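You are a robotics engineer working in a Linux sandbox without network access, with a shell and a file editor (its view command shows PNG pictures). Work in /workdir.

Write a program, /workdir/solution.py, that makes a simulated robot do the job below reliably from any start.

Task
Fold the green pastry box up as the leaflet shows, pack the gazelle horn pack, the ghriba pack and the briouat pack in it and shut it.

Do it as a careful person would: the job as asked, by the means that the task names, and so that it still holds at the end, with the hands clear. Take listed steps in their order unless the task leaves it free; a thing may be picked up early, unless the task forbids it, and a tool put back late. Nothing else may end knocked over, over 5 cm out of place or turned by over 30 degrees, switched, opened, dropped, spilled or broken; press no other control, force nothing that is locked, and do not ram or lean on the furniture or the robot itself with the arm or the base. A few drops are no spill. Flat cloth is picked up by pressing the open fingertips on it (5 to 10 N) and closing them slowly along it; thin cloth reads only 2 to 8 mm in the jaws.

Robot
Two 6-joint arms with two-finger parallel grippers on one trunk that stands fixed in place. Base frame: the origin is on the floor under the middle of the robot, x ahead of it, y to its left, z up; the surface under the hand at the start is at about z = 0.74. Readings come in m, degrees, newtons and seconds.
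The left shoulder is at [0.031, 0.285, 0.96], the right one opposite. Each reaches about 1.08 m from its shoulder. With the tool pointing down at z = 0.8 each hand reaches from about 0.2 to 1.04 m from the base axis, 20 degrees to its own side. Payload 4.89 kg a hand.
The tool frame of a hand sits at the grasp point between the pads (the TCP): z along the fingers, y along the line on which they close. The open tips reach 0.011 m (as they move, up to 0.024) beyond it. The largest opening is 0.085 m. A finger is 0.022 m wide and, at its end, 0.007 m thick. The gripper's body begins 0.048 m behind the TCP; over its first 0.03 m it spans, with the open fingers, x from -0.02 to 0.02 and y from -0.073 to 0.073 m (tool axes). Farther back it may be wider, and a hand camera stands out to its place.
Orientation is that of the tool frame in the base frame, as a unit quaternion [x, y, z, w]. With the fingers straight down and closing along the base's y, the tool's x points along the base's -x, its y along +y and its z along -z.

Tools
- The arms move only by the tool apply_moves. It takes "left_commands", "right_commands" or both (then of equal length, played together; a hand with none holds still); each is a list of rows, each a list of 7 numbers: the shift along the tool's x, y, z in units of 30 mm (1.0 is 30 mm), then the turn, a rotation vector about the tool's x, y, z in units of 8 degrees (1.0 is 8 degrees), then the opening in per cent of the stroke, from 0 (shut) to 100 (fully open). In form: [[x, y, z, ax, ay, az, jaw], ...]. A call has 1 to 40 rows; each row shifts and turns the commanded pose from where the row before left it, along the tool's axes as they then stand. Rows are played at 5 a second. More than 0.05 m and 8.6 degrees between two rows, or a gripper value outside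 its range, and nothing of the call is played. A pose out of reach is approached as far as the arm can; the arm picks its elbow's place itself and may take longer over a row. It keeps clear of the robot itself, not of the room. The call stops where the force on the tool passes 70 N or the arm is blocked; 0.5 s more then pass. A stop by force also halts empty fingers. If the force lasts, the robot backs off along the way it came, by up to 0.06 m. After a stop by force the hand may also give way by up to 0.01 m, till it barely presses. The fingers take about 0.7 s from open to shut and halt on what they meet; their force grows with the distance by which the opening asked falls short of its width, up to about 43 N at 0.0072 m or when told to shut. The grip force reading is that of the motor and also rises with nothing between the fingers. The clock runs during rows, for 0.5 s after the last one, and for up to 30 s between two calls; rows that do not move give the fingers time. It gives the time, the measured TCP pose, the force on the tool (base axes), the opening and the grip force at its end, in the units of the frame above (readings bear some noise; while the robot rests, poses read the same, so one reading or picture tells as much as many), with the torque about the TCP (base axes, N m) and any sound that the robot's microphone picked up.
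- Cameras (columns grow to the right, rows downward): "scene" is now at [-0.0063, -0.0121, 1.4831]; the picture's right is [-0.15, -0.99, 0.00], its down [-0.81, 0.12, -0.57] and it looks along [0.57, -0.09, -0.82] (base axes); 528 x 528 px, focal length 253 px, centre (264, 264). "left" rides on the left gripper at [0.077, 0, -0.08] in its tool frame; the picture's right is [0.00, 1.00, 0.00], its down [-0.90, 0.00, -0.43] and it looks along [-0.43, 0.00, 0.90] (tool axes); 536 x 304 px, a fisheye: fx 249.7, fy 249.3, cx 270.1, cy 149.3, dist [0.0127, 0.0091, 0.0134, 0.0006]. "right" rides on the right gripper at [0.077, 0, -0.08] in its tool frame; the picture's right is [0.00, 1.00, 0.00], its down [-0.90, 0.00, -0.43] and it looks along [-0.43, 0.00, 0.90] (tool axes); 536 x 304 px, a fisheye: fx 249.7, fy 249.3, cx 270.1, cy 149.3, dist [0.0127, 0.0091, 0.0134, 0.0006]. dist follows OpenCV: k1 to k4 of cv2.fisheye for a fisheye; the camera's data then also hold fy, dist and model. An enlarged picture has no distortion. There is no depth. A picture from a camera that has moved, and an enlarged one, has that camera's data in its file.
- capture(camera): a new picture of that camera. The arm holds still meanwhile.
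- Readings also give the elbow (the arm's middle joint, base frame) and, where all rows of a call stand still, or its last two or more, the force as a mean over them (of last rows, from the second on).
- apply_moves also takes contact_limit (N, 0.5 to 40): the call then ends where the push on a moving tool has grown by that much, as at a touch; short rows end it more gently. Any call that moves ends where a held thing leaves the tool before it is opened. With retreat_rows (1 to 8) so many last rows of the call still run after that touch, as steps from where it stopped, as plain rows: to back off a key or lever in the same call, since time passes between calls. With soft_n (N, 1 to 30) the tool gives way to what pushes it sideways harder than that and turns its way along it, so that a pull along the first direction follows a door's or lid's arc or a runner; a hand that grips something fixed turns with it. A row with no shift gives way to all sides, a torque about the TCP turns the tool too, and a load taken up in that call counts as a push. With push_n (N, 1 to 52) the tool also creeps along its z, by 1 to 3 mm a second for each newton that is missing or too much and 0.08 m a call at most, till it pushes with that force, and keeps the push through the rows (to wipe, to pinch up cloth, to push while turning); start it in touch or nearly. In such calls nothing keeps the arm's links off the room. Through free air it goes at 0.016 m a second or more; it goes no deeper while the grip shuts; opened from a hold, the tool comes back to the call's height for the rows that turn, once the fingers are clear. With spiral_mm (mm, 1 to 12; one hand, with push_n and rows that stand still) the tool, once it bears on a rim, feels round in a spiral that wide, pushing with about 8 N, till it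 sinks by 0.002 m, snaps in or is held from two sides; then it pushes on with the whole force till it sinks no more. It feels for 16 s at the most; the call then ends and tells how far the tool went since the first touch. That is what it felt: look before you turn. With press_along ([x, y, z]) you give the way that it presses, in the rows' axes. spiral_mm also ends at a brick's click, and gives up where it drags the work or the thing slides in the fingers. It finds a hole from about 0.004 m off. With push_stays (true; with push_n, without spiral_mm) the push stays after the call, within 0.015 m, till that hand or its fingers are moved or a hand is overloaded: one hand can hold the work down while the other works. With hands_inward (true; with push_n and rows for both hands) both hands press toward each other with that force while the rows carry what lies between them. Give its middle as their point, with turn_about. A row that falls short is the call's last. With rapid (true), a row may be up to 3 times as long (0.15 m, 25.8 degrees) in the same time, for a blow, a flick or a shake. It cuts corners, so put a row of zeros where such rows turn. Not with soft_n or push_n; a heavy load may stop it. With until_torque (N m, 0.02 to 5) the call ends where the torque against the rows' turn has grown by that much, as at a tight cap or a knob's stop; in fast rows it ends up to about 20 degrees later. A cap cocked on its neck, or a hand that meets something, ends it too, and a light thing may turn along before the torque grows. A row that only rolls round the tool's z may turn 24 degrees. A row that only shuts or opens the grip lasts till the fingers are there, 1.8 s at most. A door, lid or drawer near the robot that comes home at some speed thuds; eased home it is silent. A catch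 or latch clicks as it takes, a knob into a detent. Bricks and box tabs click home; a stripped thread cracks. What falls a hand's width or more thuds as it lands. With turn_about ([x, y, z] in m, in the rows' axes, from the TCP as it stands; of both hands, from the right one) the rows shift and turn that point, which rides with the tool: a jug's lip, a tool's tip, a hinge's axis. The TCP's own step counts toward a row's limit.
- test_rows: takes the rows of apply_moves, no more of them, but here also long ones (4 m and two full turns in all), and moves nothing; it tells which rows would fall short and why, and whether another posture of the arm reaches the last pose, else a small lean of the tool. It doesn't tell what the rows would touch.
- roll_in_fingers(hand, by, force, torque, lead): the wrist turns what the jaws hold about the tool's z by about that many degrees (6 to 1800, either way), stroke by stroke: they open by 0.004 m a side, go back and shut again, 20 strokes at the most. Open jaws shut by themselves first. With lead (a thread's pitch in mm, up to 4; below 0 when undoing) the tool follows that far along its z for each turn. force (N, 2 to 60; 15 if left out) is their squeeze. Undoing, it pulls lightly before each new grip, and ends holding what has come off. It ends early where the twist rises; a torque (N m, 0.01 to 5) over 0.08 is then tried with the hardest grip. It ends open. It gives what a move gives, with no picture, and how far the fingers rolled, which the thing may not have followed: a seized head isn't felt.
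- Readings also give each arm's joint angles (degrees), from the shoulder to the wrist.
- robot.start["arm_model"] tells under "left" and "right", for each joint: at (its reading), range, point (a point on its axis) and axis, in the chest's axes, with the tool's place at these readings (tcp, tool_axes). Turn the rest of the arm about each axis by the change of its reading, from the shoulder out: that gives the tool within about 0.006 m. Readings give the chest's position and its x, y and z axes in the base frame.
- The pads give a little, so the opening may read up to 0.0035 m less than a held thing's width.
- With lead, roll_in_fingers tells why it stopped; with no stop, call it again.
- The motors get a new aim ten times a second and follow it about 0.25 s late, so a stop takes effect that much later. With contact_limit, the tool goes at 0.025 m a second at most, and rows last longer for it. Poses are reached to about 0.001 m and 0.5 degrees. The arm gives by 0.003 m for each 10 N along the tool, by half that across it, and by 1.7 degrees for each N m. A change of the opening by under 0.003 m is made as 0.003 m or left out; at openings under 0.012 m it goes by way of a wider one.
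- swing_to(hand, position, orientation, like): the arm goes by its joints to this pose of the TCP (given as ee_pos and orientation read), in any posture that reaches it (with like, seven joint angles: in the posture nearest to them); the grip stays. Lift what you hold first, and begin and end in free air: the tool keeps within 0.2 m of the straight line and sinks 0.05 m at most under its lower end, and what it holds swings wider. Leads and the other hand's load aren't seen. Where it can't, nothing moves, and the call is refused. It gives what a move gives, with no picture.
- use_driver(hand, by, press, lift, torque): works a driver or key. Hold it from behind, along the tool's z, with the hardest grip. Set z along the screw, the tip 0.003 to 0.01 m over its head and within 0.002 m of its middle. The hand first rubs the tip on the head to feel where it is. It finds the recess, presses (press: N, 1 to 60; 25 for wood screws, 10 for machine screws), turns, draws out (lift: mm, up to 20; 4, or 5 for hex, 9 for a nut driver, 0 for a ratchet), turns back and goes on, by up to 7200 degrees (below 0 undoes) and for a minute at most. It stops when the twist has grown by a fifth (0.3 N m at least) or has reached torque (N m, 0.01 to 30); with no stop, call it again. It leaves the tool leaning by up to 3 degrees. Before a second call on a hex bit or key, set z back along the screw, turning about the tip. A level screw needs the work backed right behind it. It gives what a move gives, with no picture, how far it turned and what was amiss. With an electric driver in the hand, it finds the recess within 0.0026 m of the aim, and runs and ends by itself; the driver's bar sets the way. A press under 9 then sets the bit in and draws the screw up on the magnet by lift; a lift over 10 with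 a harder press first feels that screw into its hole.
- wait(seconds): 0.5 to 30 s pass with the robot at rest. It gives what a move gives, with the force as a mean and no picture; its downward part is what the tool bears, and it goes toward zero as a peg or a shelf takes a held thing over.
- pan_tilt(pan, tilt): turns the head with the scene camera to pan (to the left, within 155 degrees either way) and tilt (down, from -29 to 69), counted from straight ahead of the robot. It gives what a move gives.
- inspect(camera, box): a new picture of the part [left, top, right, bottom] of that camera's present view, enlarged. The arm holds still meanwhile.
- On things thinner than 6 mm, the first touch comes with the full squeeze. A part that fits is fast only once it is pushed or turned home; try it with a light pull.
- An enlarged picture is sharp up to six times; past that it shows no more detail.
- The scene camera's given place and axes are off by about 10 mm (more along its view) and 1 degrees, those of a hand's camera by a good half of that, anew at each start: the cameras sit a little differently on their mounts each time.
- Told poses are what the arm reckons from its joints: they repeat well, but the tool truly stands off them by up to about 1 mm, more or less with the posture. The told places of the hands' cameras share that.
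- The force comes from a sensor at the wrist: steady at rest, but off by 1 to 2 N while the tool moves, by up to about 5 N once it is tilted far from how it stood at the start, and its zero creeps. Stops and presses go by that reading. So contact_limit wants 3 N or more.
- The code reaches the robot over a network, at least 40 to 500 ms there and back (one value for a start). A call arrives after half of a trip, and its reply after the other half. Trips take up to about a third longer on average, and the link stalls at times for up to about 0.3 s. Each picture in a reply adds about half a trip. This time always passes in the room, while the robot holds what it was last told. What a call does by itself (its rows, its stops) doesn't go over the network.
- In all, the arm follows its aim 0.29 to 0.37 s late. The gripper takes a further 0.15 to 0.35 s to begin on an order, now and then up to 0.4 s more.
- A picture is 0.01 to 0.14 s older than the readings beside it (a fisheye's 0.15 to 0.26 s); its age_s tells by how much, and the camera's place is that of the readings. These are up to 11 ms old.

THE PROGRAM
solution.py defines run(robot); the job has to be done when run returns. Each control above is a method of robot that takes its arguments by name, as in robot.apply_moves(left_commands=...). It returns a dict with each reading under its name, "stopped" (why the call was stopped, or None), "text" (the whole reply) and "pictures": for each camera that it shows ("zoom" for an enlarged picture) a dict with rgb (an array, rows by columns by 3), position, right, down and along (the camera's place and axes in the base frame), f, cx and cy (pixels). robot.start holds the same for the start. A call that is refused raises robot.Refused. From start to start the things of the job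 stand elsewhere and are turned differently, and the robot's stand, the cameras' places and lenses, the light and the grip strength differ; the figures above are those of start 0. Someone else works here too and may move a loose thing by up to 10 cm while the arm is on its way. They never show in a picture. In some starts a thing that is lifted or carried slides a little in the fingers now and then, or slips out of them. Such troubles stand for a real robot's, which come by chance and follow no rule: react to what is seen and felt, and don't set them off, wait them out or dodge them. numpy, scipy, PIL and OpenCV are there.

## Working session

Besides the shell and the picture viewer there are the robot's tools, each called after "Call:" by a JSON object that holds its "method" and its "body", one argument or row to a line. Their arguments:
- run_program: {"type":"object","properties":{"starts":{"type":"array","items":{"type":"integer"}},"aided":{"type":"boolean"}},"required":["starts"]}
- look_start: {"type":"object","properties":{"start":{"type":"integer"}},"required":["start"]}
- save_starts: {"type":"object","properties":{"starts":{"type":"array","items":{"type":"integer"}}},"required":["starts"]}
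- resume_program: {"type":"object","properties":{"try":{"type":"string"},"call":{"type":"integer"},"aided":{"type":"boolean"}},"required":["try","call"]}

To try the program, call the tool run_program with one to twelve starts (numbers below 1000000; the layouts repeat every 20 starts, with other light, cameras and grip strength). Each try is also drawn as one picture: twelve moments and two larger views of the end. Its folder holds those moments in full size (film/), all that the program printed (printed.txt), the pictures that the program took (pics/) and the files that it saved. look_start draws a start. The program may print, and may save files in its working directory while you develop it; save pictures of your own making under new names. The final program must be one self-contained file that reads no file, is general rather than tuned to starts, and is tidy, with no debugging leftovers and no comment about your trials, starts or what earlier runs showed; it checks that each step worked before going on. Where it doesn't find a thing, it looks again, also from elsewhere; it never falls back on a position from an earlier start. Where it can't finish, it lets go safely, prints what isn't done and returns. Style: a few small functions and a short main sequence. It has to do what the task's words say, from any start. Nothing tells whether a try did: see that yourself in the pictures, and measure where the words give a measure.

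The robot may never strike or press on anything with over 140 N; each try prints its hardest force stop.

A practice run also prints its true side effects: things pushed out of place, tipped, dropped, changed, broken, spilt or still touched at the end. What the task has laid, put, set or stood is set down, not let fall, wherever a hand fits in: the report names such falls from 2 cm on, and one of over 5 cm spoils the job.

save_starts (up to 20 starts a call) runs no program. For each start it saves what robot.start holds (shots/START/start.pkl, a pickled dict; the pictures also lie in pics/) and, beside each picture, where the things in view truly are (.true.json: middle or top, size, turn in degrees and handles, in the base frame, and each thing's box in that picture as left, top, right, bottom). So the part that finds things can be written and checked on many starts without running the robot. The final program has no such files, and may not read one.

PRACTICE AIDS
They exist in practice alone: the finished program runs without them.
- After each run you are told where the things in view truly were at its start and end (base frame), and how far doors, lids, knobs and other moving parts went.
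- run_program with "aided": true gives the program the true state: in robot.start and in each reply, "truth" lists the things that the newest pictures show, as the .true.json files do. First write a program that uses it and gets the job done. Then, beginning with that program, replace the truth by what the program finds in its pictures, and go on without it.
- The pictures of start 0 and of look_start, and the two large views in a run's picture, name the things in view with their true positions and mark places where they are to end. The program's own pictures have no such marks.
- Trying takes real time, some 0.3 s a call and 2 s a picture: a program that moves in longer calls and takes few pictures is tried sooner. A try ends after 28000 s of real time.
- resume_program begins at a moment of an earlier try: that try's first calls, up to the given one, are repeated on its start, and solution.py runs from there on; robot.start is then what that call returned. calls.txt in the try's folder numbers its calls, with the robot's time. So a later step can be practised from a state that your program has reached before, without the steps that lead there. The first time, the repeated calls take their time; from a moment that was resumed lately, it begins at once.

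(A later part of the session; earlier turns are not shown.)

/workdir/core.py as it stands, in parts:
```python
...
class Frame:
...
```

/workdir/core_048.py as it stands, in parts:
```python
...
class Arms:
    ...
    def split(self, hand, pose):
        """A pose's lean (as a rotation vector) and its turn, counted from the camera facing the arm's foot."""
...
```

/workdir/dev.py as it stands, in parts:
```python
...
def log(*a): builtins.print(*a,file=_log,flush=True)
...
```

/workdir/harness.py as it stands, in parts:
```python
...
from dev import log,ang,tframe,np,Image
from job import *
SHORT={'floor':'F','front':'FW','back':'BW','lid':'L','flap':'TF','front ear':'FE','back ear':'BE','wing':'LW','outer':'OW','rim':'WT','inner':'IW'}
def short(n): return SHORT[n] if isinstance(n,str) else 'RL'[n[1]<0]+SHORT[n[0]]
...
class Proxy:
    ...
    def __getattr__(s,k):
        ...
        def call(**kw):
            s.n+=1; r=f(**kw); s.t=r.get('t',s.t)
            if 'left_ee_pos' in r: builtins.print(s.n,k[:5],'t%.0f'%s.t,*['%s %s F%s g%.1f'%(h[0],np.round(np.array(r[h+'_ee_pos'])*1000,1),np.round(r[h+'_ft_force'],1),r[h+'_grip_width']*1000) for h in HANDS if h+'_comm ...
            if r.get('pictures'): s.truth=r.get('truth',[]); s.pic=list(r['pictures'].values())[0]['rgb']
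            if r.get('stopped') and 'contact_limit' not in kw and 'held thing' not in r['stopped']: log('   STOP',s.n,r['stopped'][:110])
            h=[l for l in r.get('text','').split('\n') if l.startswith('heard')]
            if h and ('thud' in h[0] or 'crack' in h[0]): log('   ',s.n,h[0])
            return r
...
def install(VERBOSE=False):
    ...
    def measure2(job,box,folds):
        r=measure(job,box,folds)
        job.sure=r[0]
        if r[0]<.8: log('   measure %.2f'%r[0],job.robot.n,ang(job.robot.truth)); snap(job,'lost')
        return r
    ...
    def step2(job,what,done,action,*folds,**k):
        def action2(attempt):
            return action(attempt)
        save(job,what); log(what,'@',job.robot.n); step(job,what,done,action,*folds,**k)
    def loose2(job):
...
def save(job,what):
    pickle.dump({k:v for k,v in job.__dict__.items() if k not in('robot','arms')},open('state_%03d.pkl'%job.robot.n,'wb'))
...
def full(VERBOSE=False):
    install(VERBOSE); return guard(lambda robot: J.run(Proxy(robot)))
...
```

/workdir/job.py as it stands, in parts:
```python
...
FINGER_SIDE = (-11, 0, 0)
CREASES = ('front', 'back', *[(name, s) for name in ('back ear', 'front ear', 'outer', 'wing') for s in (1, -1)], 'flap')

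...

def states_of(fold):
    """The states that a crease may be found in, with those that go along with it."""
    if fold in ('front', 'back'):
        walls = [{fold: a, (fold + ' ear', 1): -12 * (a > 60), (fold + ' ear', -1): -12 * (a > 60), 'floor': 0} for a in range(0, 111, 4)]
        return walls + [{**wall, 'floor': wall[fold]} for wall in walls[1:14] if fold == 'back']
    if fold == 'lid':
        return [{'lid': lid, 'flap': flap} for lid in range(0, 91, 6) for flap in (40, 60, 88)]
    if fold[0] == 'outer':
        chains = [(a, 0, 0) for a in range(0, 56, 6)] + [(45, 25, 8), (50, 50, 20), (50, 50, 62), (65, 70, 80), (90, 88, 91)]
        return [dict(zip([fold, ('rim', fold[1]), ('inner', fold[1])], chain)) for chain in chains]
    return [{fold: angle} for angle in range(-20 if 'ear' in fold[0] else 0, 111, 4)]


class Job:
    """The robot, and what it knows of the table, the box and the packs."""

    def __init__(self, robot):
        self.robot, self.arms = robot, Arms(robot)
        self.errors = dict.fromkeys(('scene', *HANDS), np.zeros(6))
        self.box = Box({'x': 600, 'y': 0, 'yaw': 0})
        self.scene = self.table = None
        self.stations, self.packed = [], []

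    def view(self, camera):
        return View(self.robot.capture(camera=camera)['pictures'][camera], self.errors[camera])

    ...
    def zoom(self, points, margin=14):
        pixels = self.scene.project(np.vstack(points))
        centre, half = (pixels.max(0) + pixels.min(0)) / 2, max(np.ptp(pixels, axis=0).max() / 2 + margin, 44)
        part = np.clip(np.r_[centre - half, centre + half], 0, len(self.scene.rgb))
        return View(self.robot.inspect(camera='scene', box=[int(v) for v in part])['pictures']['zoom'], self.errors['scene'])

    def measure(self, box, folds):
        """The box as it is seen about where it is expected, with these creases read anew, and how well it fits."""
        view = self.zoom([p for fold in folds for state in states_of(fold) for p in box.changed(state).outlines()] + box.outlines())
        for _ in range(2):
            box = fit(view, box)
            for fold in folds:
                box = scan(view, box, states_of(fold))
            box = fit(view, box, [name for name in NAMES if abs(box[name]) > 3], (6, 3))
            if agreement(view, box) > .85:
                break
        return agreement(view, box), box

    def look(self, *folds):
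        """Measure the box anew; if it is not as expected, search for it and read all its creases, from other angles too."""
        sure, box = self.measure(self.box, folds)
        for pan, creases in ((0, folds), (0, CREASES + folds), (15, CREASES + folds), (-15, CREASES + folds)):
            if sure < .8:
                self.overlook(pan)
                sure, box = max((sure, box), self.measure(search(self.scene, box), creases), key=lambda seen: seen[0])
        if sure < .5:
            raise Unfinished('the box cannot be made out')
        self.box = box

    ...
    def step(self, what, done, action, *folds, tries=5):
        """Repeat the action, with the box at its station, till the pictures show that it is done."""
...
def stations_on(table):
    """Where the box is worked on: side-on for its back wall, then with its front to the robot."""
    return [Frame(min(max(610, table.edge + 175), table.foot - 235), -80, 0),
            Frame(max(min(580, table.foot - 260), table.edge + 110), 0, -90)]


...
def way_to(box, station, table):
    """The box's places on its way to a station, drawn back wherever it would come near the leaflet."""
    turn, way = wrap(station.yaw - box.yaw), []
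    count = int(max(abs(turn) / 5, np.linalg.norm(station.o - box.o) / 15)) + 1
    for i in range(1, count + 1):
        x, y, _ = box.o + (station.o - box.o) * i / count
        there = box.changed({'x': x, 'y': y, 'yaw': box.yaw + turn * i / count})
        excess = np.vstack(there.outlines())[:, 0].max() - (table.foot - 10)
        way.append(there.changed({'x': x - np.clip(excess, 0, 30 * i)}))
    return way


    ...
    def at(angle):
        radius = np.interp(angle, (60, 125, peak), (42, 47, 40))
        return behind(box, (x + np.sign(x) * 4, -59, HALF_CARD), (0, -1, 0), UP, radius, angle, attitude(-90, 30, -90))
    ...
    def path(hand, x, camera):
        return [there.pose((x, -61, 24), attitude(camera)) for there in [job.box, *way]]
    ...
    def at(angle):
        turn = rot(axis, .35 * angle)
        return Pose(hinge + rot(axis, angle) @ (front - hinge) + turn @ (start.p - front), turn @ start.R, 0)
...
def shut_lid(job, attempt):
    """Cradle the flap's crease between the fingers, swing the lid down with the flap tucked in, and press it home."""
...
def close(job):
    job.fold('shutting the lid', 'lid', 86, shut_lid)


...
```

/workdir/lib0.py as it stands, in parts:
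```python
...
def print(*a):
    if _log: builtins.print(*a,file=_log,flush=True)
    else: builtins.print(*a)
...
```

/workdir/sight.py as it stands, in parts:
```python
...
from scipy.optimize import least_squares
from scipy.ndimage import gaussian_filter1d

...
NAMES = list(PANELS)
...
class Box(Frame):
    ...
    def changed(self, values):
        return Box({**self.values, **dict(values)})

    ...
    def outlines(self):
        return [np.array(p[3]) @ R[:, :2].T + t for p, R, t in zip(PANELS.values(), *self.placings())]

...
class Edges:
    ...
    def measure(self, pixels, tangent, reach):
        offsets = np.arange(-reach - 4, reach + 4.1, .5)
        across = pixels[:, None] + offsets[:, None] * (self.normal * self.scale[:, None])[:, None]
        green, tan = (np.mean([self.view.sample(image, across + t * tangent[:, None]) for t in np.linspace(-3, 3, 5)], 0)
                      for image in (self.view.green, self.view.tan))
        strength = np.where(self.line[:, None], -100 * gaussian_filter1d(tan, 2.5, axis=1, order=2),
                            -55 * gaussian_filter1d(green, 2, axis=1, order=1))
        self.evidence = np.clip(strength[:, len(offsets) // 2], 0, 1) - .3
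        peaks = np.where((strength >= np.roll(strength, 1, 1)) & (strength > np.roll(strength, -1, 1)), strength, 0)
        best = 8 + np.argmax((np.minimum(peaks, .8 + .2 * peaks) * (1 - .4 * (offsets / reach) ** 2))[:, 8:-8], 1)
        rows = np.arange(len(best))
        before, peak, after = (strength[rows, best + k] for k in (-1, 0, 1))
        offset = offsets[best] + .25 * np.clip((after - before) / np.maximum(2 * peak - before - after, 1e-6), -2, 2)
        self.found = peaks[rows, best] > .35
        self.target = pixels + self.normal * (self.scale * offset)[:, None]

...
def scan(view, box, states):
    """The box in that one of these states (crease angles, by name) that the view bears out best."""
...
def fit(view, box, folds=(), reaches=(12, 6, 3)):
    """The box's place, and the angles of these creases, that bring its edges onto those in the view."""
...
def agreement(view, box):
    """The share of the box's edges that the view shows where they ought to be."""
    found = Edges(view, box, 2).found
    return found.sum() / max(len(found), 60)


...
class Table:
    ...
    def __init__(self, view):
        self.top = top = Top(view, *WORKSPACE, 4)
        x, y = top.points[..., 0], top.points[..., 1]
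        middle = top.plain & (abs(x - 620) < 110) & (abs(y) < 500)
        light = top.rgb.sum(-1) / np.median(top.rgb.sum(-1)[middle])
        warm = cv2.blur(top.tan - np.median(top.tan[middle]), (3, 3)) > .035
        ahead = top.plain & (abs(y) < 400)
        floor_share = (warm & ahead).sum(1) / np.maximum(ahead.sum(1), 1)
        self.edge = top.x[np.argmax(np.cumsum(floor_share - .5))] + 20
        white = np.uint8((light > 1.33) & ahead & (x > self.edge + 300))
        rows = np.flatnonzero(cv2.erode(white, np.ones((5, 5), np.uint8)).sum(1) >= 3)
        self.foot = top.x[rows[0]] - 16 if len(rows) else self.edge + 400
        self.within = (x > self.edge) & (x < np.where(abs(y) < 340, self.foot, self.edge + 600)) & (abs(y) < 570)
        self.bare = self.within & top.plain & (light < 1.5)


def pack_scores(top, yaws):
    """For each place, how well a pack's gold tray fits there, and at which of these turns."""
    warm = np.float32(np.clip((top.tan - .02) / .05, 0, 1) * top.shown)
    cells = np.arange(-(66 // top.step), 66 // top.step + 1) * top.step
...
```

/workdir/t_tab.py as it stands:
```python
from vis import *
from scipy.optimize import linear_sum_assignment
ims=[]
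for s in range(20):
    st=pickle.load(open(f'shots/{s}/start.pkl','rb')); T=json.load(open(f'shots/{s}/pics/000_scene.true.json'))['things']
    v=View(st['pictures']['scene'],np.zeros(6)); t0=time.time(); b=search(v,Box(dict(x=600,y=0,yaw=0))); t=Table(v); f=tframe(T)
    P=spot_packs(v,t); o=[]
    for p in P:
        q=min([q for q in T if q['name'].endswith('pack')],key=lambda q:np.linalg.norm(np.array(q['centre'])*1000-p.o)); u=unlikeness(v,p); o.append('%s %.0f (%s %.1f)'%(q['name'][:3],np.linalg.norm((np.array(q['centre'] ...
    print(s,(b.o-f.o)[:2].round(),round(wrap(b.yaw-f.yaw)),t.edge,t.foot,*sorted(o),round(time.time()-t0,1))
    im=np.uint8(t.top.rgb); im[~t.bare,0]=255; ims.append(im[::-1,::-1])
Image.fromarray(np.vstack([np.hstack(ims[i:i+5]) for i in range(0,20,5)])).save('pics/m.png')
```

View /workdir/pics/m.png

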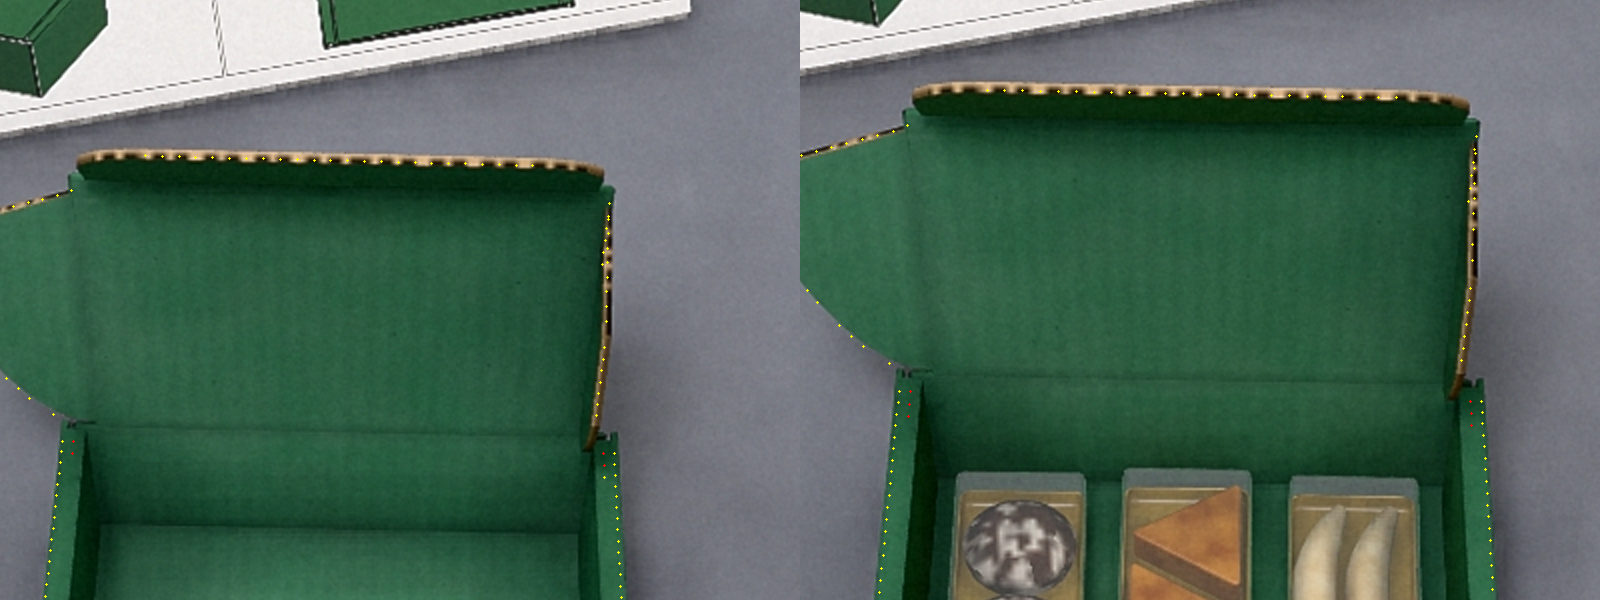

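```bash
cd /workdir; python3 - <<'E'
s=open('sight.py').read()
s=s.replace("self.evidence = np.clip(strength[:, len(offsets) // 2], 0, 1) - .3","self.evidence = np.clip(strength[:, 8:-8].max(1), 0, 1) - .3")
s=s.replace("from scipy.ndimage import gaussian_filter1d","from scipy.ndimage import gaussian_filter1d, minimum_filter1d")
a=s.index("        white = np.uint8((light > 1.33)"); b=s.index("        self.bare =")
s=s[:a]+'''        white = cv2.erode(np.uint8((light > 1.33) & ahead & (x > self.edge + 300)), np.ones((4, 4), np.uint8))
        if white.any():
            cv2.fillConvexPoly(white, cv2.convexHull(cv2.findNonZero(white)), 1)
        self.back = minimum_filter1d(np.where(white.any(0), top.x[white.argmax(0)] - 12, self.edge + 600), 13)
        self.within = (x > self.edge) & (x < self.back) & (abs(y) < 570)
'''+s[b:]
s=s.replace('''top.plain & (light < 1.5)
''','''top.plain & (light < 1.5)

    def foot(self, y0, y1):
        """The nearest that the leaflet comes between these two lines."""
        return self.back[(self.top.y >= y0) & (self.top.y <= y1)].min()
''')
open('sight.py','w').write(s)
j=open('job.py').read()
a=j.index("def states_of("); b=j.index("class Job:")
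j=j[:a]+'''def states_of(fold):
    """The states that a crease may be found in, with those that go along with it; first the one aimed at."""
    name, s = (fold, 0) if isinstance(fold, str) else fold
    if name in ('front', 'back'):
        walls = [{fold: a, (name + ' ear', 1): -13 * (a > 60), (name + ' ear', -1): -13 * (a > 60), 'floor': 0}
                 for a in (87, *range(0, 105, 2))]
        return walls + [{**wall, 'floor': wall[fold]} for wall in walls if name == 'back' and 3 < wall[fold] < 30]
    if name == 'outer':
        chains = [(a, 0, 0) for a in range(0, 56, 2)] + [(a, b, c) for a in range(42, 70, 4) for b, c in ((25, 8), (50, 20), (50, 62))]
        return [{fold: 90, ('rim', s): 90, ('inner', s): 90, ('front ear', s): 90, ('back ear', s): 90},
                *[{fold: a, ('rim', s): b, ('inner', s): c} for a, b, c in chains]]
    if name == 'lid':
        return [{'lid': a, 'flap': flap} for a in range(90, -1, -2) for flap in (88, 55)]
    return [{fold: a} for a in (40 if name == 'flap' else 88, *range(-18, 111, 3))]


def read(view, box, folds):
    """The box as the view shows it, with these creases read anew and the others that can still give adjusted."""
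    for fold in folds:
        box = scan(view, box, states_of(fold))
    fixed = [(name, s) for name in ('front ear', 'back ear', 'outer', 'rim', 'inner') for s in (1, -1) if box['outer', s] > 80]
    return fit(view, box, [name for name in NAMES if name in folds or abs(box[name]) > 3 and name not in fixed], (10, 6, 3))


'''+j[b:]
a=j.index("        view = self.zoom([p for fold in folds"); b=j.index("    def look(self")
j=j[:a]+'''        view = self.zoom([p for fold in folds for state in states_of(fold)[::3] for p in box.changed(state).outlines()] + box.outlines())
        hoped = box.changed(item for fold in folds for item in states_of(fold)[0].items())
        seen = [read(view, start, folds) for start in (fit(view, hoped), read(view, box, folds))]
        return max(((agreement(view, box), box) for box in seen), key=lambda rated: rated[0])

'''+j[b:]
j=j.replace("""        for pan, creases in ((0, folds), (0, CREASES + folds), (15, CREASES + folds), (-15, CREASES + folds)):
""","""        worked = tuple(fold for fold in CREASES if fold in folds or abs(self.box[fold]) > 8)
        for pan, creases in ((0, folds), (0, worked), (15, worked), (-15, worked)):
""").replace("key=lambda seen: seen[0]","key=lambda rated: rated[0]")
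j=j.replace("for s in (1, -1)], 'flap')","for s in (1, -1)], 'lid', 'flap')")
j=j.replace("""    return [Frame(min(max(610, table.edge + 175), table.foot - 235), -80, 0),
            Frame(max(min(580, table.foot - 260), table.edge + 110), 0, -90)]""","""    return [Frame(min(max(600, table.edge + 160), table.foot(-150, -10) - 220), -80, 0),
            Frame(max(min(580, table.foot(-280, 280) - 260), table.edge + 110), 0, -90)]""")
j=j.replace("""        excess = np.vstack(there.outlines())[:, 0].max() - (table.foot - 10)
""","""        excess = max(x_ - np.interp(y_, table.top.y, table.back) for x_, y_, _ in np.vstack(there.outlines())) + 8
""")
j=j.replace("""    job.fold('shutting the lid', 'lid', 86, shut_lid)""","""    job.step('shutting the lid', lambda: job.box['lid'] >= 86, lambda attempt: shut_lid(job, attempt), 'lid', 'flap', tries=3)""")
open('job.py','w').write(j)
h=open('harness.py').read()
h=h.replace("        r=measure(job,box,folds)\n","        r=measure(job,box,folds); pickle.dump((job.robot.last,job.errors['scene'],box.values,folds,job.robot.truth),open('meas_%03d.pkl'%job.robot.n,'wb'))\n")
h=h.replace("s.pic=list(r['pictures'].values())[0]['rgb']","s.last=list(r['pictures'].values())[0]; s.pic=s.last['rgb']")
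h=h.replace("log(what,'@',job.robot.n)","log(what.split(' ',1)[1].replace('the ',''),'@',job.robot.n)")
open('harness.py','w').write(h)
t=open('t_tab.py').read()
t=t[:t.index("    P=spot_packs")]+"""    print(s,t.edge,t.foot(-280,280),[f.o[0] for f in stations_on(t)],end=' | ')
    im=np.uint8(t.top.rgb); im[~t.within,0]=255; ims.append(im[::-1,::-1])
Image.fromarray(np.vstack([np.hstack(ims[i:i+5]) for i in range(0,20,5)])).resize((1100,616)).save('pics/m.png')
"""
open('t_tab.py','w').write("from job import *\n"+t)
E
python3 t_tab.py; cat > solution.py <<'E'
import sys; sys.path.insert(0,'/workdir')
import harness
run=harness.full()
E
cat > sum.sh <<'E'
for d in runs/$1*; do echo "== $d"; grep -v "^   packs\|^   count" $d/log.txt | cut -c1-${W:-170} | awk '/ @ /{printf "%s%s", (NR>1?"\n":""), $0; next} {printf " |%s", $0} END{print ""}' | sed 's/  */ /g'; done
E
chmod +x sum.sh
```

```text
0 444 960 [np.float64(604.0), np.float64(580.0)] | 1 336 788 [np.float64(568.0), np.float64(528.0)] | 2 444 988 [np.float64(604.0), np.float64(580.0)] | 3 476 952 [np.float64(636.0), np.float64(586.0)] | 4 440 944 [np.float64(600.0), np.float64(580.0)] | 5 392 924 [np.float64(600.0), np.float64(580.0)] | 6 440 888 [np.float64(600.0), np.float64(580.0)] | 7 444 896 [np.float64(604.0), np.float64(580.0)] | 8 384 832 [np.float64(600.0), np.float64(572.0)] | 9 348 812 [np.float64(592.0), np.float64(552.0)] | 10 412 880 [np.float64(600.0), np.float64(580.0)] | 11 368 868 [np.float64(600.0), np.float64(580.0)] | 12 352 840 [np.float64(600.0), np.float64(580.0)] | 13 340 872 [np.float64(600.0), np.float64(580.0)] | 14 444 912 [np.float64(604.0), np.float64(580.0)] | 15 476 956 [np.float64(636.0), np.float64(586.0)] | 16 456 952 [np.float64(616.0), np.float64(580.0)] | 17 492 960 [np.float64(652.0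), np.float64(602.0)] | 18 460 880 [np.float64(620.0), np.float64(580.0)] | 19 352 764 [np.float64(544.0), np.float64(504.0)] | 
```

View /workdir/pics/m.png

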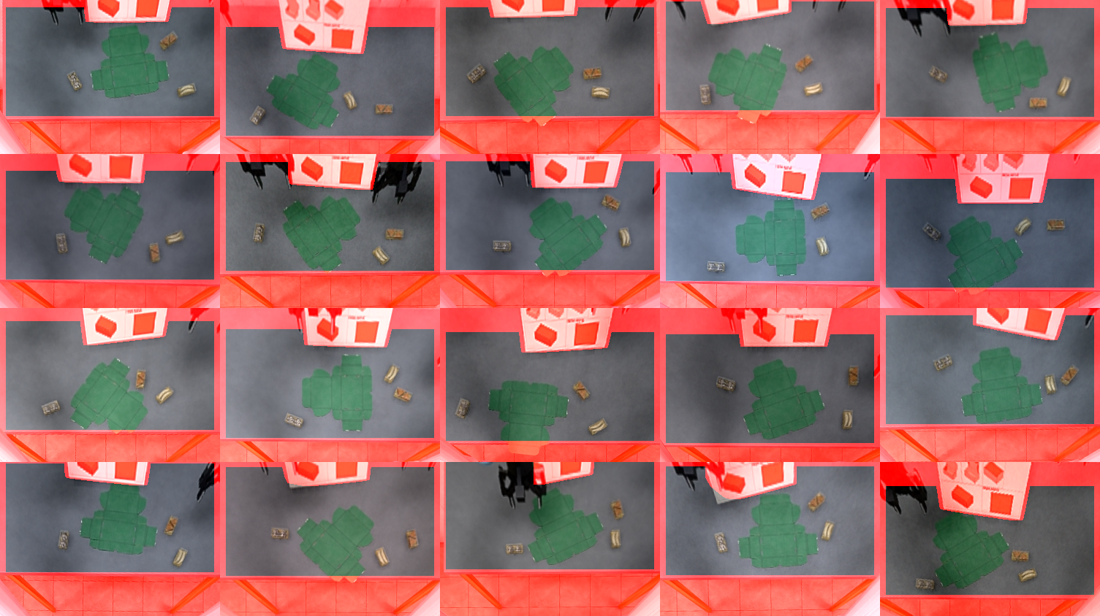

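Call:
{"method": "run_program", "body": {
  "starts": [1,10,15,4],
  "aided": true
}}

```text
start 1: the program ran to its end; ended at 1072 s after 478 calls; force stops 1, the hardest at 70 N; side effects: none; picture: runs/053_start1/film.png
truly, at the start (base frame, m): green pastry box middle [0.534, 0.151, 0.741], turned -120.0 degrees; gazelle horn pack middle [0.538, -0.117, 0.749], turned 115.0 degrees; green pastry box inside top [0.538, 0.149, 0.743], turned -120.0 degrees; ghriba pack middle [0.449, 0.4, 0.749], turned -121.0 degrees; briouat pack middle [0.491, -0.308, 0.749], turned -1.0 degrees; green pastry box left inner wall middle [0.626, 0.31, 0.741], turned to 0.0 degrees (shut 90.0, open 0.0); green pastry box left wall top middle [0.612, 0.285, 0.741], turned to 0.0 degrees (shut 90.0, open 0.0); green pastry box left front ear middle [0.522, 0.297, 0.741], turned to -0.0 degrees (shut 90.0, open 0.0); green pastry box left outer wall middle [0.597, 0.259, 0.741], turned to -0.0 degrees (shut 90.0, open 0.0); green pastry box left back ear middle [0.668, 0.213, 0.741], turned to 0.0 degrees (shut 90.0, open 0.0); green pastry box right lid wing middle [0.63, -0.027, 0.741], turned to 0.0 degrees (shut 90.0, open 0.0); green pastry box front wall middle [0.46, 0.193, 0.741], turned to 0.0 degrees (shut 90.0, open 0.0); green pastry box right back ear middle [0.547, 0.004, 0.741], turned to 0.0 degrees (shut 90.0, open 0.0); green pastry box left lid wing middle [0.736, 0.158, 0.741], turned to 0.0 degrees (shut 90.0, open 0.0); green pastry box back wall middle [0.609, 0.108, 0.741], turned to -0.0 degrees (shut 90.0, open 0.0); green pastry box tuck flap middle [0.751, 0.026, 0.741], turned to -0.0 degrees (shut 90.0, open 0.0)
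truly, at the end (base frame, m): green pastry box middle [0.443, 0.005, 0.741], turned -93.0 degrees; gazelle horn pack middle [0.444, -0.052, 0.752], turned 86.0 degrees; ghriba pack middle [0.445, 0.064, 0.752], turned 87.0 degrees; briouat pack middle [0.448, 0.006, 0.752], turned 87.0 degrees; green pastry box left lid wing middle [0.445, 0.092, 0.813], turned to 89.6 degrees (shut 90.0, open 0.0); green pastry box left wall top middle [0.447, 0.1, 0.794], turned to 92.5 degrees (shut 90.0, open 0.0); green pastry box right lid wing middle [0.437, -0.081, 0.813], turned to 92.4 degrees (shut 90.0, open 0.0); green pastry box right wall top middle [0.438, -0.09, 0.794], turned to 91.1 degrees (shut 90.0, open 0.0); green pastry box left outer wall middle [0.447, 0.104, 0.768], turned to 89.5 degrees (shut 90.0, open 0.0); green pastry box left inner wall middle [0.447, 0.097, 0.768], turned to 86.7 degrees (shut 90.0, open 0.0)
truly, parts that move: green pastry box left inner wall turns from 90 (shut) to 0 (open) degrees: 0 at the start, 0 to 109.1 on the way, 86.7 at the end; green pastry box left wall top turns from 90 (shut) to 0 (open) degrees: 0 at the start, -1.2 to 99 on the way, 92.5 at the end; green pastry box left front ear turns from 90 (shut) to 0 (open) degrees: -0 at the start, -35.7 to 146.6 on the way, 89.5 at the end; green pastry box left outer wall turns from 90 (shut) to 0 (open) degrees: -0 at the start, -0.1 to 90.4 on the way, 89.5 at the end; green pastry box left back ear turns from 90 (shut) to 0 (open) degrees: 0 at the start, -25.7 to 144.9 on the way, 89.5 at the end; green pastry box right lid wing turns from 90 (shut) to 0 (open) degrees: 0 at the start, 0 to 154.6 on the way, 92.4 at the end; green pastry box front wall turns from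 90 (shut) to 0 (open) degrees: 0 at the start, 0 to 148.5 on the way, 89.9 at the end; green pastry box right back ear turns from 90 (shut) to 0 (open) degrees: 0 at the start, -25.7 to 142.7 on the way, 89.5 at the end
raising the front wall: stopped in row 1 (left hand): the force on the tool passed its limit at 70 N

start 10: the program ran to its end; ended at 1258 s after 564 calls; force stops 4, the hardest at 70 N; side effects: none; picture: runs/053_start10/film.png
truly, at the start (base frame, m): green pastry box middle [0.641, 0.066, 0.741], turned 144.0 degrees; gazelle horn pack middle [0.627, -0.284, 0.749], turned -138.0 degrees; green pastry box inside top [0.639, 0.063, 0.743], turned 144.0 degrees; ghriba pack middle [0.556, 0.335, 0.749], turned -158.0 degrees; briouat pack middle [0.716, -0.155, 0.749], turned -96.0 degrees; green pastry box left lid wing middle [0.627, -0.135, 0.741], turned to 0.0 degrees (shut 90.0, open 0.0); green pastry box tuck flap middle [0.494, -0.136, 0.741], turned to -0.0 degrees (shut 90.0, open 0.0); green pastry box right front ear middle [0.593, 0.205, 0.741], turned to -0.0 degrees (shut 90.0, open 0.0); green pastry box lid middle [0.541, -0.071, 0.741], turned to -0.0 degrees (shut 90.0, open 0.0); green pastry box left back ear middle [0.689, -0.073, 0.741], turned to 0.0 degrees (shut 90.0, open 0.0); green pastry box front wall middle [0.691, 0.135, 0.741], turned to 0.0 degrees (shut 90.0, open 0.0); green pastry box right outer wall middle [0.54, 0.139, 0.741], turned to -0.0 degrees (shut 90.0, open 0.0); green pastry box right wall top middle [0.516, 0.157, 0.741], turned to 0.0 degrees (shut 90.0, open 0.0); green pastry box back wall middle [0.591, -0.003, 0.741], turned to -0.0 degrees (shut 90.0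, open 0.0); green pastry box right inner wall middle [0.492, 0.174, 0.741], turned to 0.0 degrees (shut 90.0, open 0.0); green pastry box right lid wing middle [0.454, -0.01, 0.741], turned to 0.0 degrees (shut 90.0, open 0.0)
truly, at the end (base frame, m): green pastry box middle [0.584, -0.002, 0.741], turned -90.0 degrees; gazelle horn pack middle [0.583, -0.057, 0.752], turned -90.0 degrees; green pastry box inside top [0.588, -0.002, 0.743], turned -90.0 degrees; ghriba pack middle [0.579, 0.054, 0.752], turned -89.0 degrees; briouat pack middle [0.581, -0.002, 0.752], turned -90.0 degrees
truly, parts that move: green pastry box left lid wing turns from 90 (shut) to 0 (open) degrees: 0 at the start, 0 to 150.6 on the way, 89.9 at the end; green pastry box tuck flap turns from 90 (shut) to 0 (open) degrees: -0 at the start, -0 to 99.4 on the way, 31 at the end; green pastry box right front ear turns from 90 (shut) to 0 (open) degrees: -0 at the start, -44.1 to 147.7 on the way, 89.5 at the end; green pastry box lid turns from 90 (shut) to 0 (open) degrees: -0 at the start, -0.3 to 88.2 on the way, 56.1 at the end; green pastry box left back ear turns from 90 (shut) to 0 (open) degrees: 0 at the start, -23.6 to 146.1 on the way, 89.5 at the end; green pastry box front wall turns from 90 (shut) to 0 (open) degrees: 0 at the start, 0 to 150.5 on the way, 90.8 at the end; green pastry box right outer wall turns from 90 (shut) to 0 (open) degrees: -0 at the start, -0.1 to 90 on the way, 89.5 at the end; green pastry box right wall top turns from 90 (shut) to 0 (open) degrees: 0 at the start, -0.5 to 80.8 on the way, 80.4 at the end
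raising the front wall: stopped in row 1 (right hand): the force on the tool passed its limit at 70 
raising the front wall: stopped in row 1 (right hand): the force on the tool passed its limit at 70 
raising the front wall: stopped in row 1 (right hand): the force on the tool passed its limit at 70 
packing the ghriba pack: stopped in row 8 (left hand): the held thing left the tool; the commanded p
Stopped: shutting the lid. Not done: close

start 15: the program ran to its end; ended at 1035 s after 452 calls; force stops 0; side effects: none; picture: runs/053_start15/film.png
truly, at the start (base frame, m): green pastry box middle [0.711, -0.026, 0.741], turned -98.0 degrees; gazelle horn pack middle [0.567, -0.368, 0.749], turned 65.0 degrees; green pastry box inside top [0.715, -0.027, 0.743], turned -98.0 degrees; ghriba pack middle [0.659, 0.276, 0.749], turned -98.0 degrees; briouat pack middle [0.744, -0.318, 0.749], turned 68.0 degrees; green pastry box right inner wall middle [0.687, -0.209, 0.741], turned to 0.0 degrees (shut 90.0, open 0.0); green pastry box left inner wall middle [0.735, 0.156, 0.741], turned to 0.0 degrees (shut 90.0, open 0.0); green pastry box right wall top middle [0.691, -0.18, 0.741], turned to 0.0 degrees (shut 90.0, open 0.0); green pastry box left wall top middle [0.732, 0.127, 0.741], turned to 0.0 degrees (shut 90.0, open 0.0); green pastry box left front ear middle [0.644, 0.104, 0.741], turned to -0.0 degrees (shut 90.0, open 0.0); green pastry box right front ear middle [0.612, -0.135, 0.741], turned to -0.0 degrees (shut 90.0, open 0.0); green pastry box left outer wall middle [0.728, 0.097, 0.741], turned to -0.0 degrees (shut 90.0, open 0.0); green pastry box right outer wall middle [0.695, -0.15, 0.741], turned to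 -0.0 degrees (shut 90.0, open 0.0); green pastry box left back ear middle [0.811, 0.082, 0.741], turned to 0.0 degrees (shut 90.0, open 0.0); green pastry box right back ear middle [0.779, -0.157, 0.741], turned to 0.0 degrees (shut 90.0, open 0.0); green pastry box front wall middle [0.627, -0.015, 0.741], turned to 0.0 degrees (shut 90.0, open 0.0)
truly, at the end (base frame, m): green pastry box middle [0.608, 0.001, 0.741], turned -87.0 degrees; ghriba pack middle [0.605, 0.054, 0.752], turned -86.0 degrees
truly, parts that move: green pastry box right inner wall turns from 90 (shut) to 0 (open) degrees: 0 at the start, 0 to 109.3 on the way, 90.8 at the end; green pastry box left inner wall turns from 90 (shut) to 0 (open) degrees: 0 at the start, 0 to 110.5 on the way, 86.2 at the end; green pastry box right wall top turns from 90 (shut) to 0 (open) degrees: 0 at the start, -0.5 to 94.4 on the way, 88.5 at the end; green pastry box left wall top turns from 90 (shut) to 0 (open) degrees: 0 at the start, -1.1 to 98.8 on the way, 93 at the end; green pastry box left front ear turns from 90 (shut) to 0 (open) degrees: -0 at the start, -27.9 to 147.1 on the way, 89.5 at the end; green pastry box right front ear turns from 90 (shut) to 0 (open) degrees: -0 at the start, -27.9 to 141.9 on the way, 89.5 at the end; green pastry box left outer wall turns from 90 (shut) to 0 (open) degrees: -0 at the start, -0.1 to 90.4 on the way, 89.5 at the end; green pastry box right outer wall turns from 90 (shut) to 0 (open) degrees: -0 at the start, -0 to 90 on the way, 89.5 at the end
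shutting the lid: stopped in row 12 (right hand): the held thing left the tool; the commanded pose i
The box is folded, packed and shut.

start 4: the program ran to its end; ended at 1165 s after 509 calls; force stops 0; side effects: none; picture: runs/053_start4/film.png
truly, at the start (base frame, m): green pastry box middle [0.68, -0.02, 0.741], turned -165.0 degrees; gazelle horn pack middle [0.601, -0.385, 0.749], turned 71.0 degrees; green pastry box inside top [0.681, -0.024, 0.743], turned -165.0 degrees; ghriba pack middle [0.664, 0.299, 0.749], turned 152.0 degrees; briouat pack middle [0.512, -0.248, 0.749], turned 0.0 degrees; green pastry box tuck flap middle [0.745, -0.261, 0.741], turned to -0.0 degrees (shut 90.0, open 0.0); green pastry box right lid wing middle [0.622, -0.213, 0.741], turned to 0.0 degrees (shut 90.0, open 0.0); green pastry box right front ear middle [0.541, 0.029, 0.741], turned to -0.0 degrees (shut 90.0, open 0.0); green pastry box front wall middle [0.658, 0.062, 0.741], turned to 0.0 degrees (shut 90.0, open 0.0); green pastry box lid middle [0.724, -0.184, 0.741], turned to -0.0 degrees (shut 90.0, open 0.0); green pastry box right outer wall middle [0.559, -0.053, 0.741], turned to -0.0 degrees (shut 90.0, open 0.0); green pastry box right wall top middle [0.531, -0.061, 0.741], turned to 0.0 degrees (shut 90.0, open 0.0); green pastry box right inner wall middle [0.502, -0.069, 0.741], turned to 0.0 degrees (shut 90.0, open 0.0); green pastry box left front ear middle [0.775, 0.092, 0.741], turned to -0.0 degrees (shut 90.0, open 0.0); green pastry box right back ear middle [0.585, -0.133, 0.741], turned to 0.0 degrees (shut 90.0, open 0.0); green pastry box left lid wing middle [0.827, -0.158, 0.741], turned to 0.0 degrees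 (shut 90.0, open 0.0)
truly, at the end (base frame, m): green pastry box middle [0.588, 0.003, 0.741], turned -90.0 degrees; gazelle horn pack middle [0.586, -0.056, 0.752], turned 91.0 degrees; green pastry box inside top [0.592, 0.003, 0.743], turned -90.0 degrees; ghriba pack middle [0.585, 0.061, 0.752], turned 90.0 degrees; briouat pack middle [0.587, 0.002, 0.752], turned 90.0 degrees
truly, parts that move: green pastry box tuck flap turns from 90 (shut) to 0 (open) degrees: -0 at the start, -5.8 to 102.3 on the way, 19.6 at the end; green pastry box right lid wing turns from 90 (shut) to 0 (open) degrees: 0 at the start, 0 to 151.8 on the way, 90.6 at the end; green pastry box right front ear turns from 90 (shut) to 0 (open) degrees: -0 at the start, -27.9 to 145.4 on the way, 89.5 at the end; green pastry box front wall turns from 90 (shut) to 0 (open) degrees: 0 at the start, 0 to 146.5 on the way, 90.2 at the end; green pastry box lid turns from 90 (shut) to 0 (open) degrees: -0 at the start, -0.7 to 88.8 on the way, 55.2 at the end; green pastry box right outer wall turns from 90 (shut) to 0 (open) degrees: -0 at the start, -0 to 90 on the way, 89.6 at the end; green pastry box right wall top turns from 90 (shut) to 0 (open) degrees: 0 at the start, -0.5 to 81.2 on the way, 80.6 at the end; green pastry box right inner wall turns from 90 (shut) to 0 (open) degrees: 0 at the start, 0 to 109.5 on the way, 98.5 at the end
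packing the gazelle horn pack: stopped in row 3 (right hand): the held thing left the tool; the comm
Stopped: shutting the lid. Not done: close
```

```bash
cd /workdir; ./sum.sh 053
```

```text
== runs/053_start1
front wall @ 77 | STOP 86 stopped in row 1 (left hand): the force on the tool passed its limit at 70 N (the readings are from after the | > raising the front wall: stopped in row 1 (left hand): the force on the tool passed its limit at 70 N (the readings are from after the stop); the comma | 93 t139 r128 a1.00 (535,152,-120.5) err -0.4 -0.3 -0.7 FW=1/0 | 116 t210 r227 a0.99 (535,152,-120.5) err -0.3 -0.0 -0.8 FW=89/89
back wall @ 116 | 154 t276 r316 a0.95 (589,-82,-0.7) err -1.3 0.2 -0.7 BW=12 | 172 t346 r409 a0.94 (589,-82,-0.9) err -2.1 0.2 -0.9 BW=88
in right ears @ 172 | 206 t419 r504 a1.00 (546,-0,-90.3) err -0.9 -0.6 -0.6 RFE=-16/-18 RBE=86 | 220 t466 r607 a1.00 (547,0,-90.3) err -1.1 -0.2 -0.5 RFE=91 RBE=86
in left ears @ 220 | 239 t540 r771 a0.99 (547,-0,-90.3) err -0.8 -1.2 -0.6 LFE=89 LBE=88
right wall over @ 239 | 250 t563 r816 a0.99 (544,-1,-91.1) err -0.8 -1.7 -0.7 ROW=24/22 | 275 t633 r956 a0.98 (547,-3,-90.9) err -0.0 -0.4 -0.5 ROW=89
left wall over @ 275 | 286 t657 r982 a0.98 (545,-3,-91.3) err 0.1 -0.5 -0.3 LOW=22 | 310 t726 r1053 a0.96 (545,-1,-91.3) err 0.1 -0.7 -0.7 LOW=88
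right wing @ 310 | 325 t771 r1106 a0.96 (544,-0,-92.0) err -0.8 -1.0 -0.5 RLW=94/93
left wing @ 325 | 340 t816 r1157 a0.97 (544,0,-92.6) err -0.1 -0.9 -0.2 LLW=90/90
flap @ 340 | 360 t866 r1227 a0.97 (542,1,-92.3) err -0.4 -2.8 -0.3 TF=175
gazelle horn pack @ 360
ghriba pack @ 387
briouat pack @ 414
== runs/053_start10
front wall @ 98 | STOP 104 stopped in row 1 (right hand): the force on the tool passed its limit at 70 N (the readings are from after the | > raising the front wall: stopped in row 1 (right hand): the force on the tool passed its limit at 70 N (the readings are from after the stop); the comm | 109 t162 r144 a1.00 (642,67,143.8) err 0.3 0.1 -0.1 FW=-0 | STOP 115 stopped in row 1 (right hand): the force on the tool passed its limit at 70 N (the readings are from after the | > raising the front wall: stopped in row 1 (right hand): the force on the tool passed its limit at 70 N (the readings are from after the stop); the comm | 120 t183 r163 a1.00 (643,69,143.8) err 0.9 -0.0 0.0 FW=-0 | STOP 126 stopped in row 1 (right hand): the force on the tool passed its limit at 70 N (the readings are from after the | > raising the front wall: stopped in row 1 (right hand): the force on the tool passed its limit at 70 N (the readings are from after the stop); the comm | 131 t204 r184 a1.00 (646,71,143.7) err -0.0 0.4 -0.1 FW=-0 | 154 t276 r288 a0.99 (647,72,143.9) err 0.3 0.4 -0.1 FW=91
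back wall @ 154 | 193 t344 r386 a0.99 (598,-83,-0.3) err 1.0 1.2 -0.3 BW=12 | 211 t415 r481 a0.94 (597,-83,-0.6) err -0.8 0.5 -0.6 BW=87
in right ears @ 211 | 250 t516 r691 a0.99 (579,1,-90.1) err -1.3 -0.9 0.1 RFE=90 RBE=89
in left ears @ 250 | 269 t591 r845 a0.99 (579,1,-90.2) err -1.2 -0.8 0.0 LFE=88 LBE=88
right wall over @ 269 | 280 t614 r890 a0.99 (578,1,-90.3) err -0.6 -1.3 -0.1 ROW=23 | 304 t684 r993 a0.98 (580,0,-90.1) err -0.3 -0.3 -0.1 ROW=89
left wall over @ 304 | 315 t707 r1018 a0.98 (578,1,-90.1) err -0.7 0.2 0.3 LOW=22 | STOP 326 stopped in row 1 (right hand): the force on the tool passed its limit at 70 N (the readings are from after the | 339 t777 r1097 a0.97 (580,-2,-90.0) err -0.6 0.4 -0.0 LOW=88
right wing @ 339 | 354 t822 r1152 a0.97 (582,-2,-89.8) err -0.7 -0.1 0.2 RLW=91
left wing @ 354 | 369 t867 r1217 a0.96 (580,-2,-89.9) err -0.1 -1.8 0.1 LLW=90
flap @ 369 | 389 t917 r1289 a0.95 (579,-2,-89.7) err -0.1 -1.5 0.3 TF=46
gazelle horn pack @ 389
ghriba pack @ 418 | > packing the ghriba pack: stopped in row 8 (left hand): the held thing left the tool; the commanded pose is now the measured one
briouat pack @ 471
lid @ 509 | 528 t1139 r1532 a0.95 (581,-1,-89.7) err -0.8 -1.5 0.3 L=48 TF=-3 | 546 t1199 r1600 a0.93 (581,-1,-89.8) err -0.9 -1.5 0.2 L=47 TF=57 | 564 t1258 r1677 a0.93 (582,-1,-89.8) err -0.9 -2.3 0.2 L=47 TF=51 | > Stopped: shutting the lid. Not done: close
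== runs/053_start15
front wall @ 78 | 101 t184 r196 a1.00 (712,-27,-97.2) err 1.3 1.2 0.4 FW=88
back wall @ 101 | 140 t249 r289 a1.00 (649,-87,0.0) err 2.5 -1.6 0.0 BW=12 | 158 t320 r387 a1.00 (649,-87,0.0) err 2.4 -0.7 1.0 BW=90
in right ears @ 158 | 197 t421 r524 a0.99 (598,1,-89.2) err 2.2 1.3 0.3 RFE=85 RBE=88
in left ears @ 197 | 217 t502 r708 a1.00 (598,0,-89.1) err 1.6 1.1 0.2 LFE=89 LBE=91
right wall over @ 217 | 228 t527 r760 a1.00 (599,-0,-88.9) err 2.3 1.5 0.3 ROW=22 | 252 t597 r909 a0.98 (600,-3,-88.9) err 2.6 2.2 0.4 ROW=89
left wall over @ 252 | 263 t620 r951 a0.99 (600,-1,-88.3) err 2.2 1.4 0.2 LOW=23 | 287 t692 r1029 a0.96 (602,-0,-88.0) err 2.4 2.1 0.0 LOW=89
right wing @ 287 | 302 t737 r1080 a0.97 (605,-1,-87.7) err 1.7 2.3 0.3 RLW=91
left wing @ 302 | 317 t782 r1136 a0.98 (608,-0,-87.4) err 2.4 2.2 0.6 LLW=92
flap @ 317 | 336 t832 r1199 a0.96 (607,-1,-87.4) err 2.6 -0.2 0.6 TF=33
gazelle horn pack @ 336
ghriba pack @ 363
briouat pack @ 389
lid @ 426 | > shutting the lid: stopped in row 12 (right hand): the held thing left the tool; the commanded pose is now the measured one | 442 t992 r1372 a0.96 (608,-1,-87.2) err 1.7 0.3 -0.2 L=68 TF=17 | 452 t1035 r1424 a0.97 (610,-0,-87.2) err 1.6 2.0 -0.2 L=90 TF=82 | > The box is folded, packed and shut.
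== runs/053_start4
front wall @ 78 | 100 t180 r193 a1.00 (681,-20,-165.1) err -0.5 1.1 -0.1 FW=88
back wall @ 100 | 139 t252 r294 a0.98 (601,-83,0.0) err 1.4 -1.4 0.0 F=12 BW=11 | 157 t323 r391 a0.99 (602,-85,0.0) err 0.6 -0.5 0.0 BW=87
in right ears @ 157 | 196 t425 r538 a0.99 (580,1,-90.0) err 0.5 1.4 -0.3 RFE=88 RBE=88
in left ears @ 196 | 215 t498 r704 a0.99 (580,1,-89.9) err 0.2 1.2 -0.1 LFE=89 LBE=90
right wall over @ 215 | 226 t521 r753 a1.00 (579,0,-89.8) err 0.7 0.1 -0.2 ROW=23 | 250 t591 r901 a0.98 (581,-0,-89.5) err 1.4 1.2 0.1 ROW=89
left wall over @ 250 | 261 t614 r947 a0.98 (581,0,-89.9) err 1.0 1.1 0.1 LOW=22 | 286 t689 r1027 a0.96 (583,1,-90.0) err 0.8 1.6 0.0 LOW=89
right wing @ 286 | 301 t734 r1078 a0.96 (585,1,-90.2) err 0.5 0.9 -0.2 RLW=92
left wing @ 301 | 316 t780 r1134 a0.96 (584,2,-90.2) err 0.4 -0.7 -0.2 LLW=93
flap @ 316 | 336 t830 r1201 a0.95 (584,2,-90.0) err 0.8 -0.2 0.0 TF=48
gazelle horn pack @ 336 | > packing the gazelle horn pack: stopped in row 3 (right hand): the held thing left the tool; the commanded pose is now the measured one
ghriba pack @ 387
briouat pack @ 415
lid @ 453 | 472 t1043 r1443 a0.95 (585,2,-89.9) err 1.0 -1.1 0.1 L=48 TF=35 | 490 t1103 r1524 a0.95 (586,2,-90.0) err 0.9 -0.3 0.0 L=46 TF=42 | 509 t1165 r1593 a0.96 (587,2,-90.1) err 0.7 -0.7 -0.1 L=51 TF=5 | > Stopped: shutting the lid. Not done: close
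```

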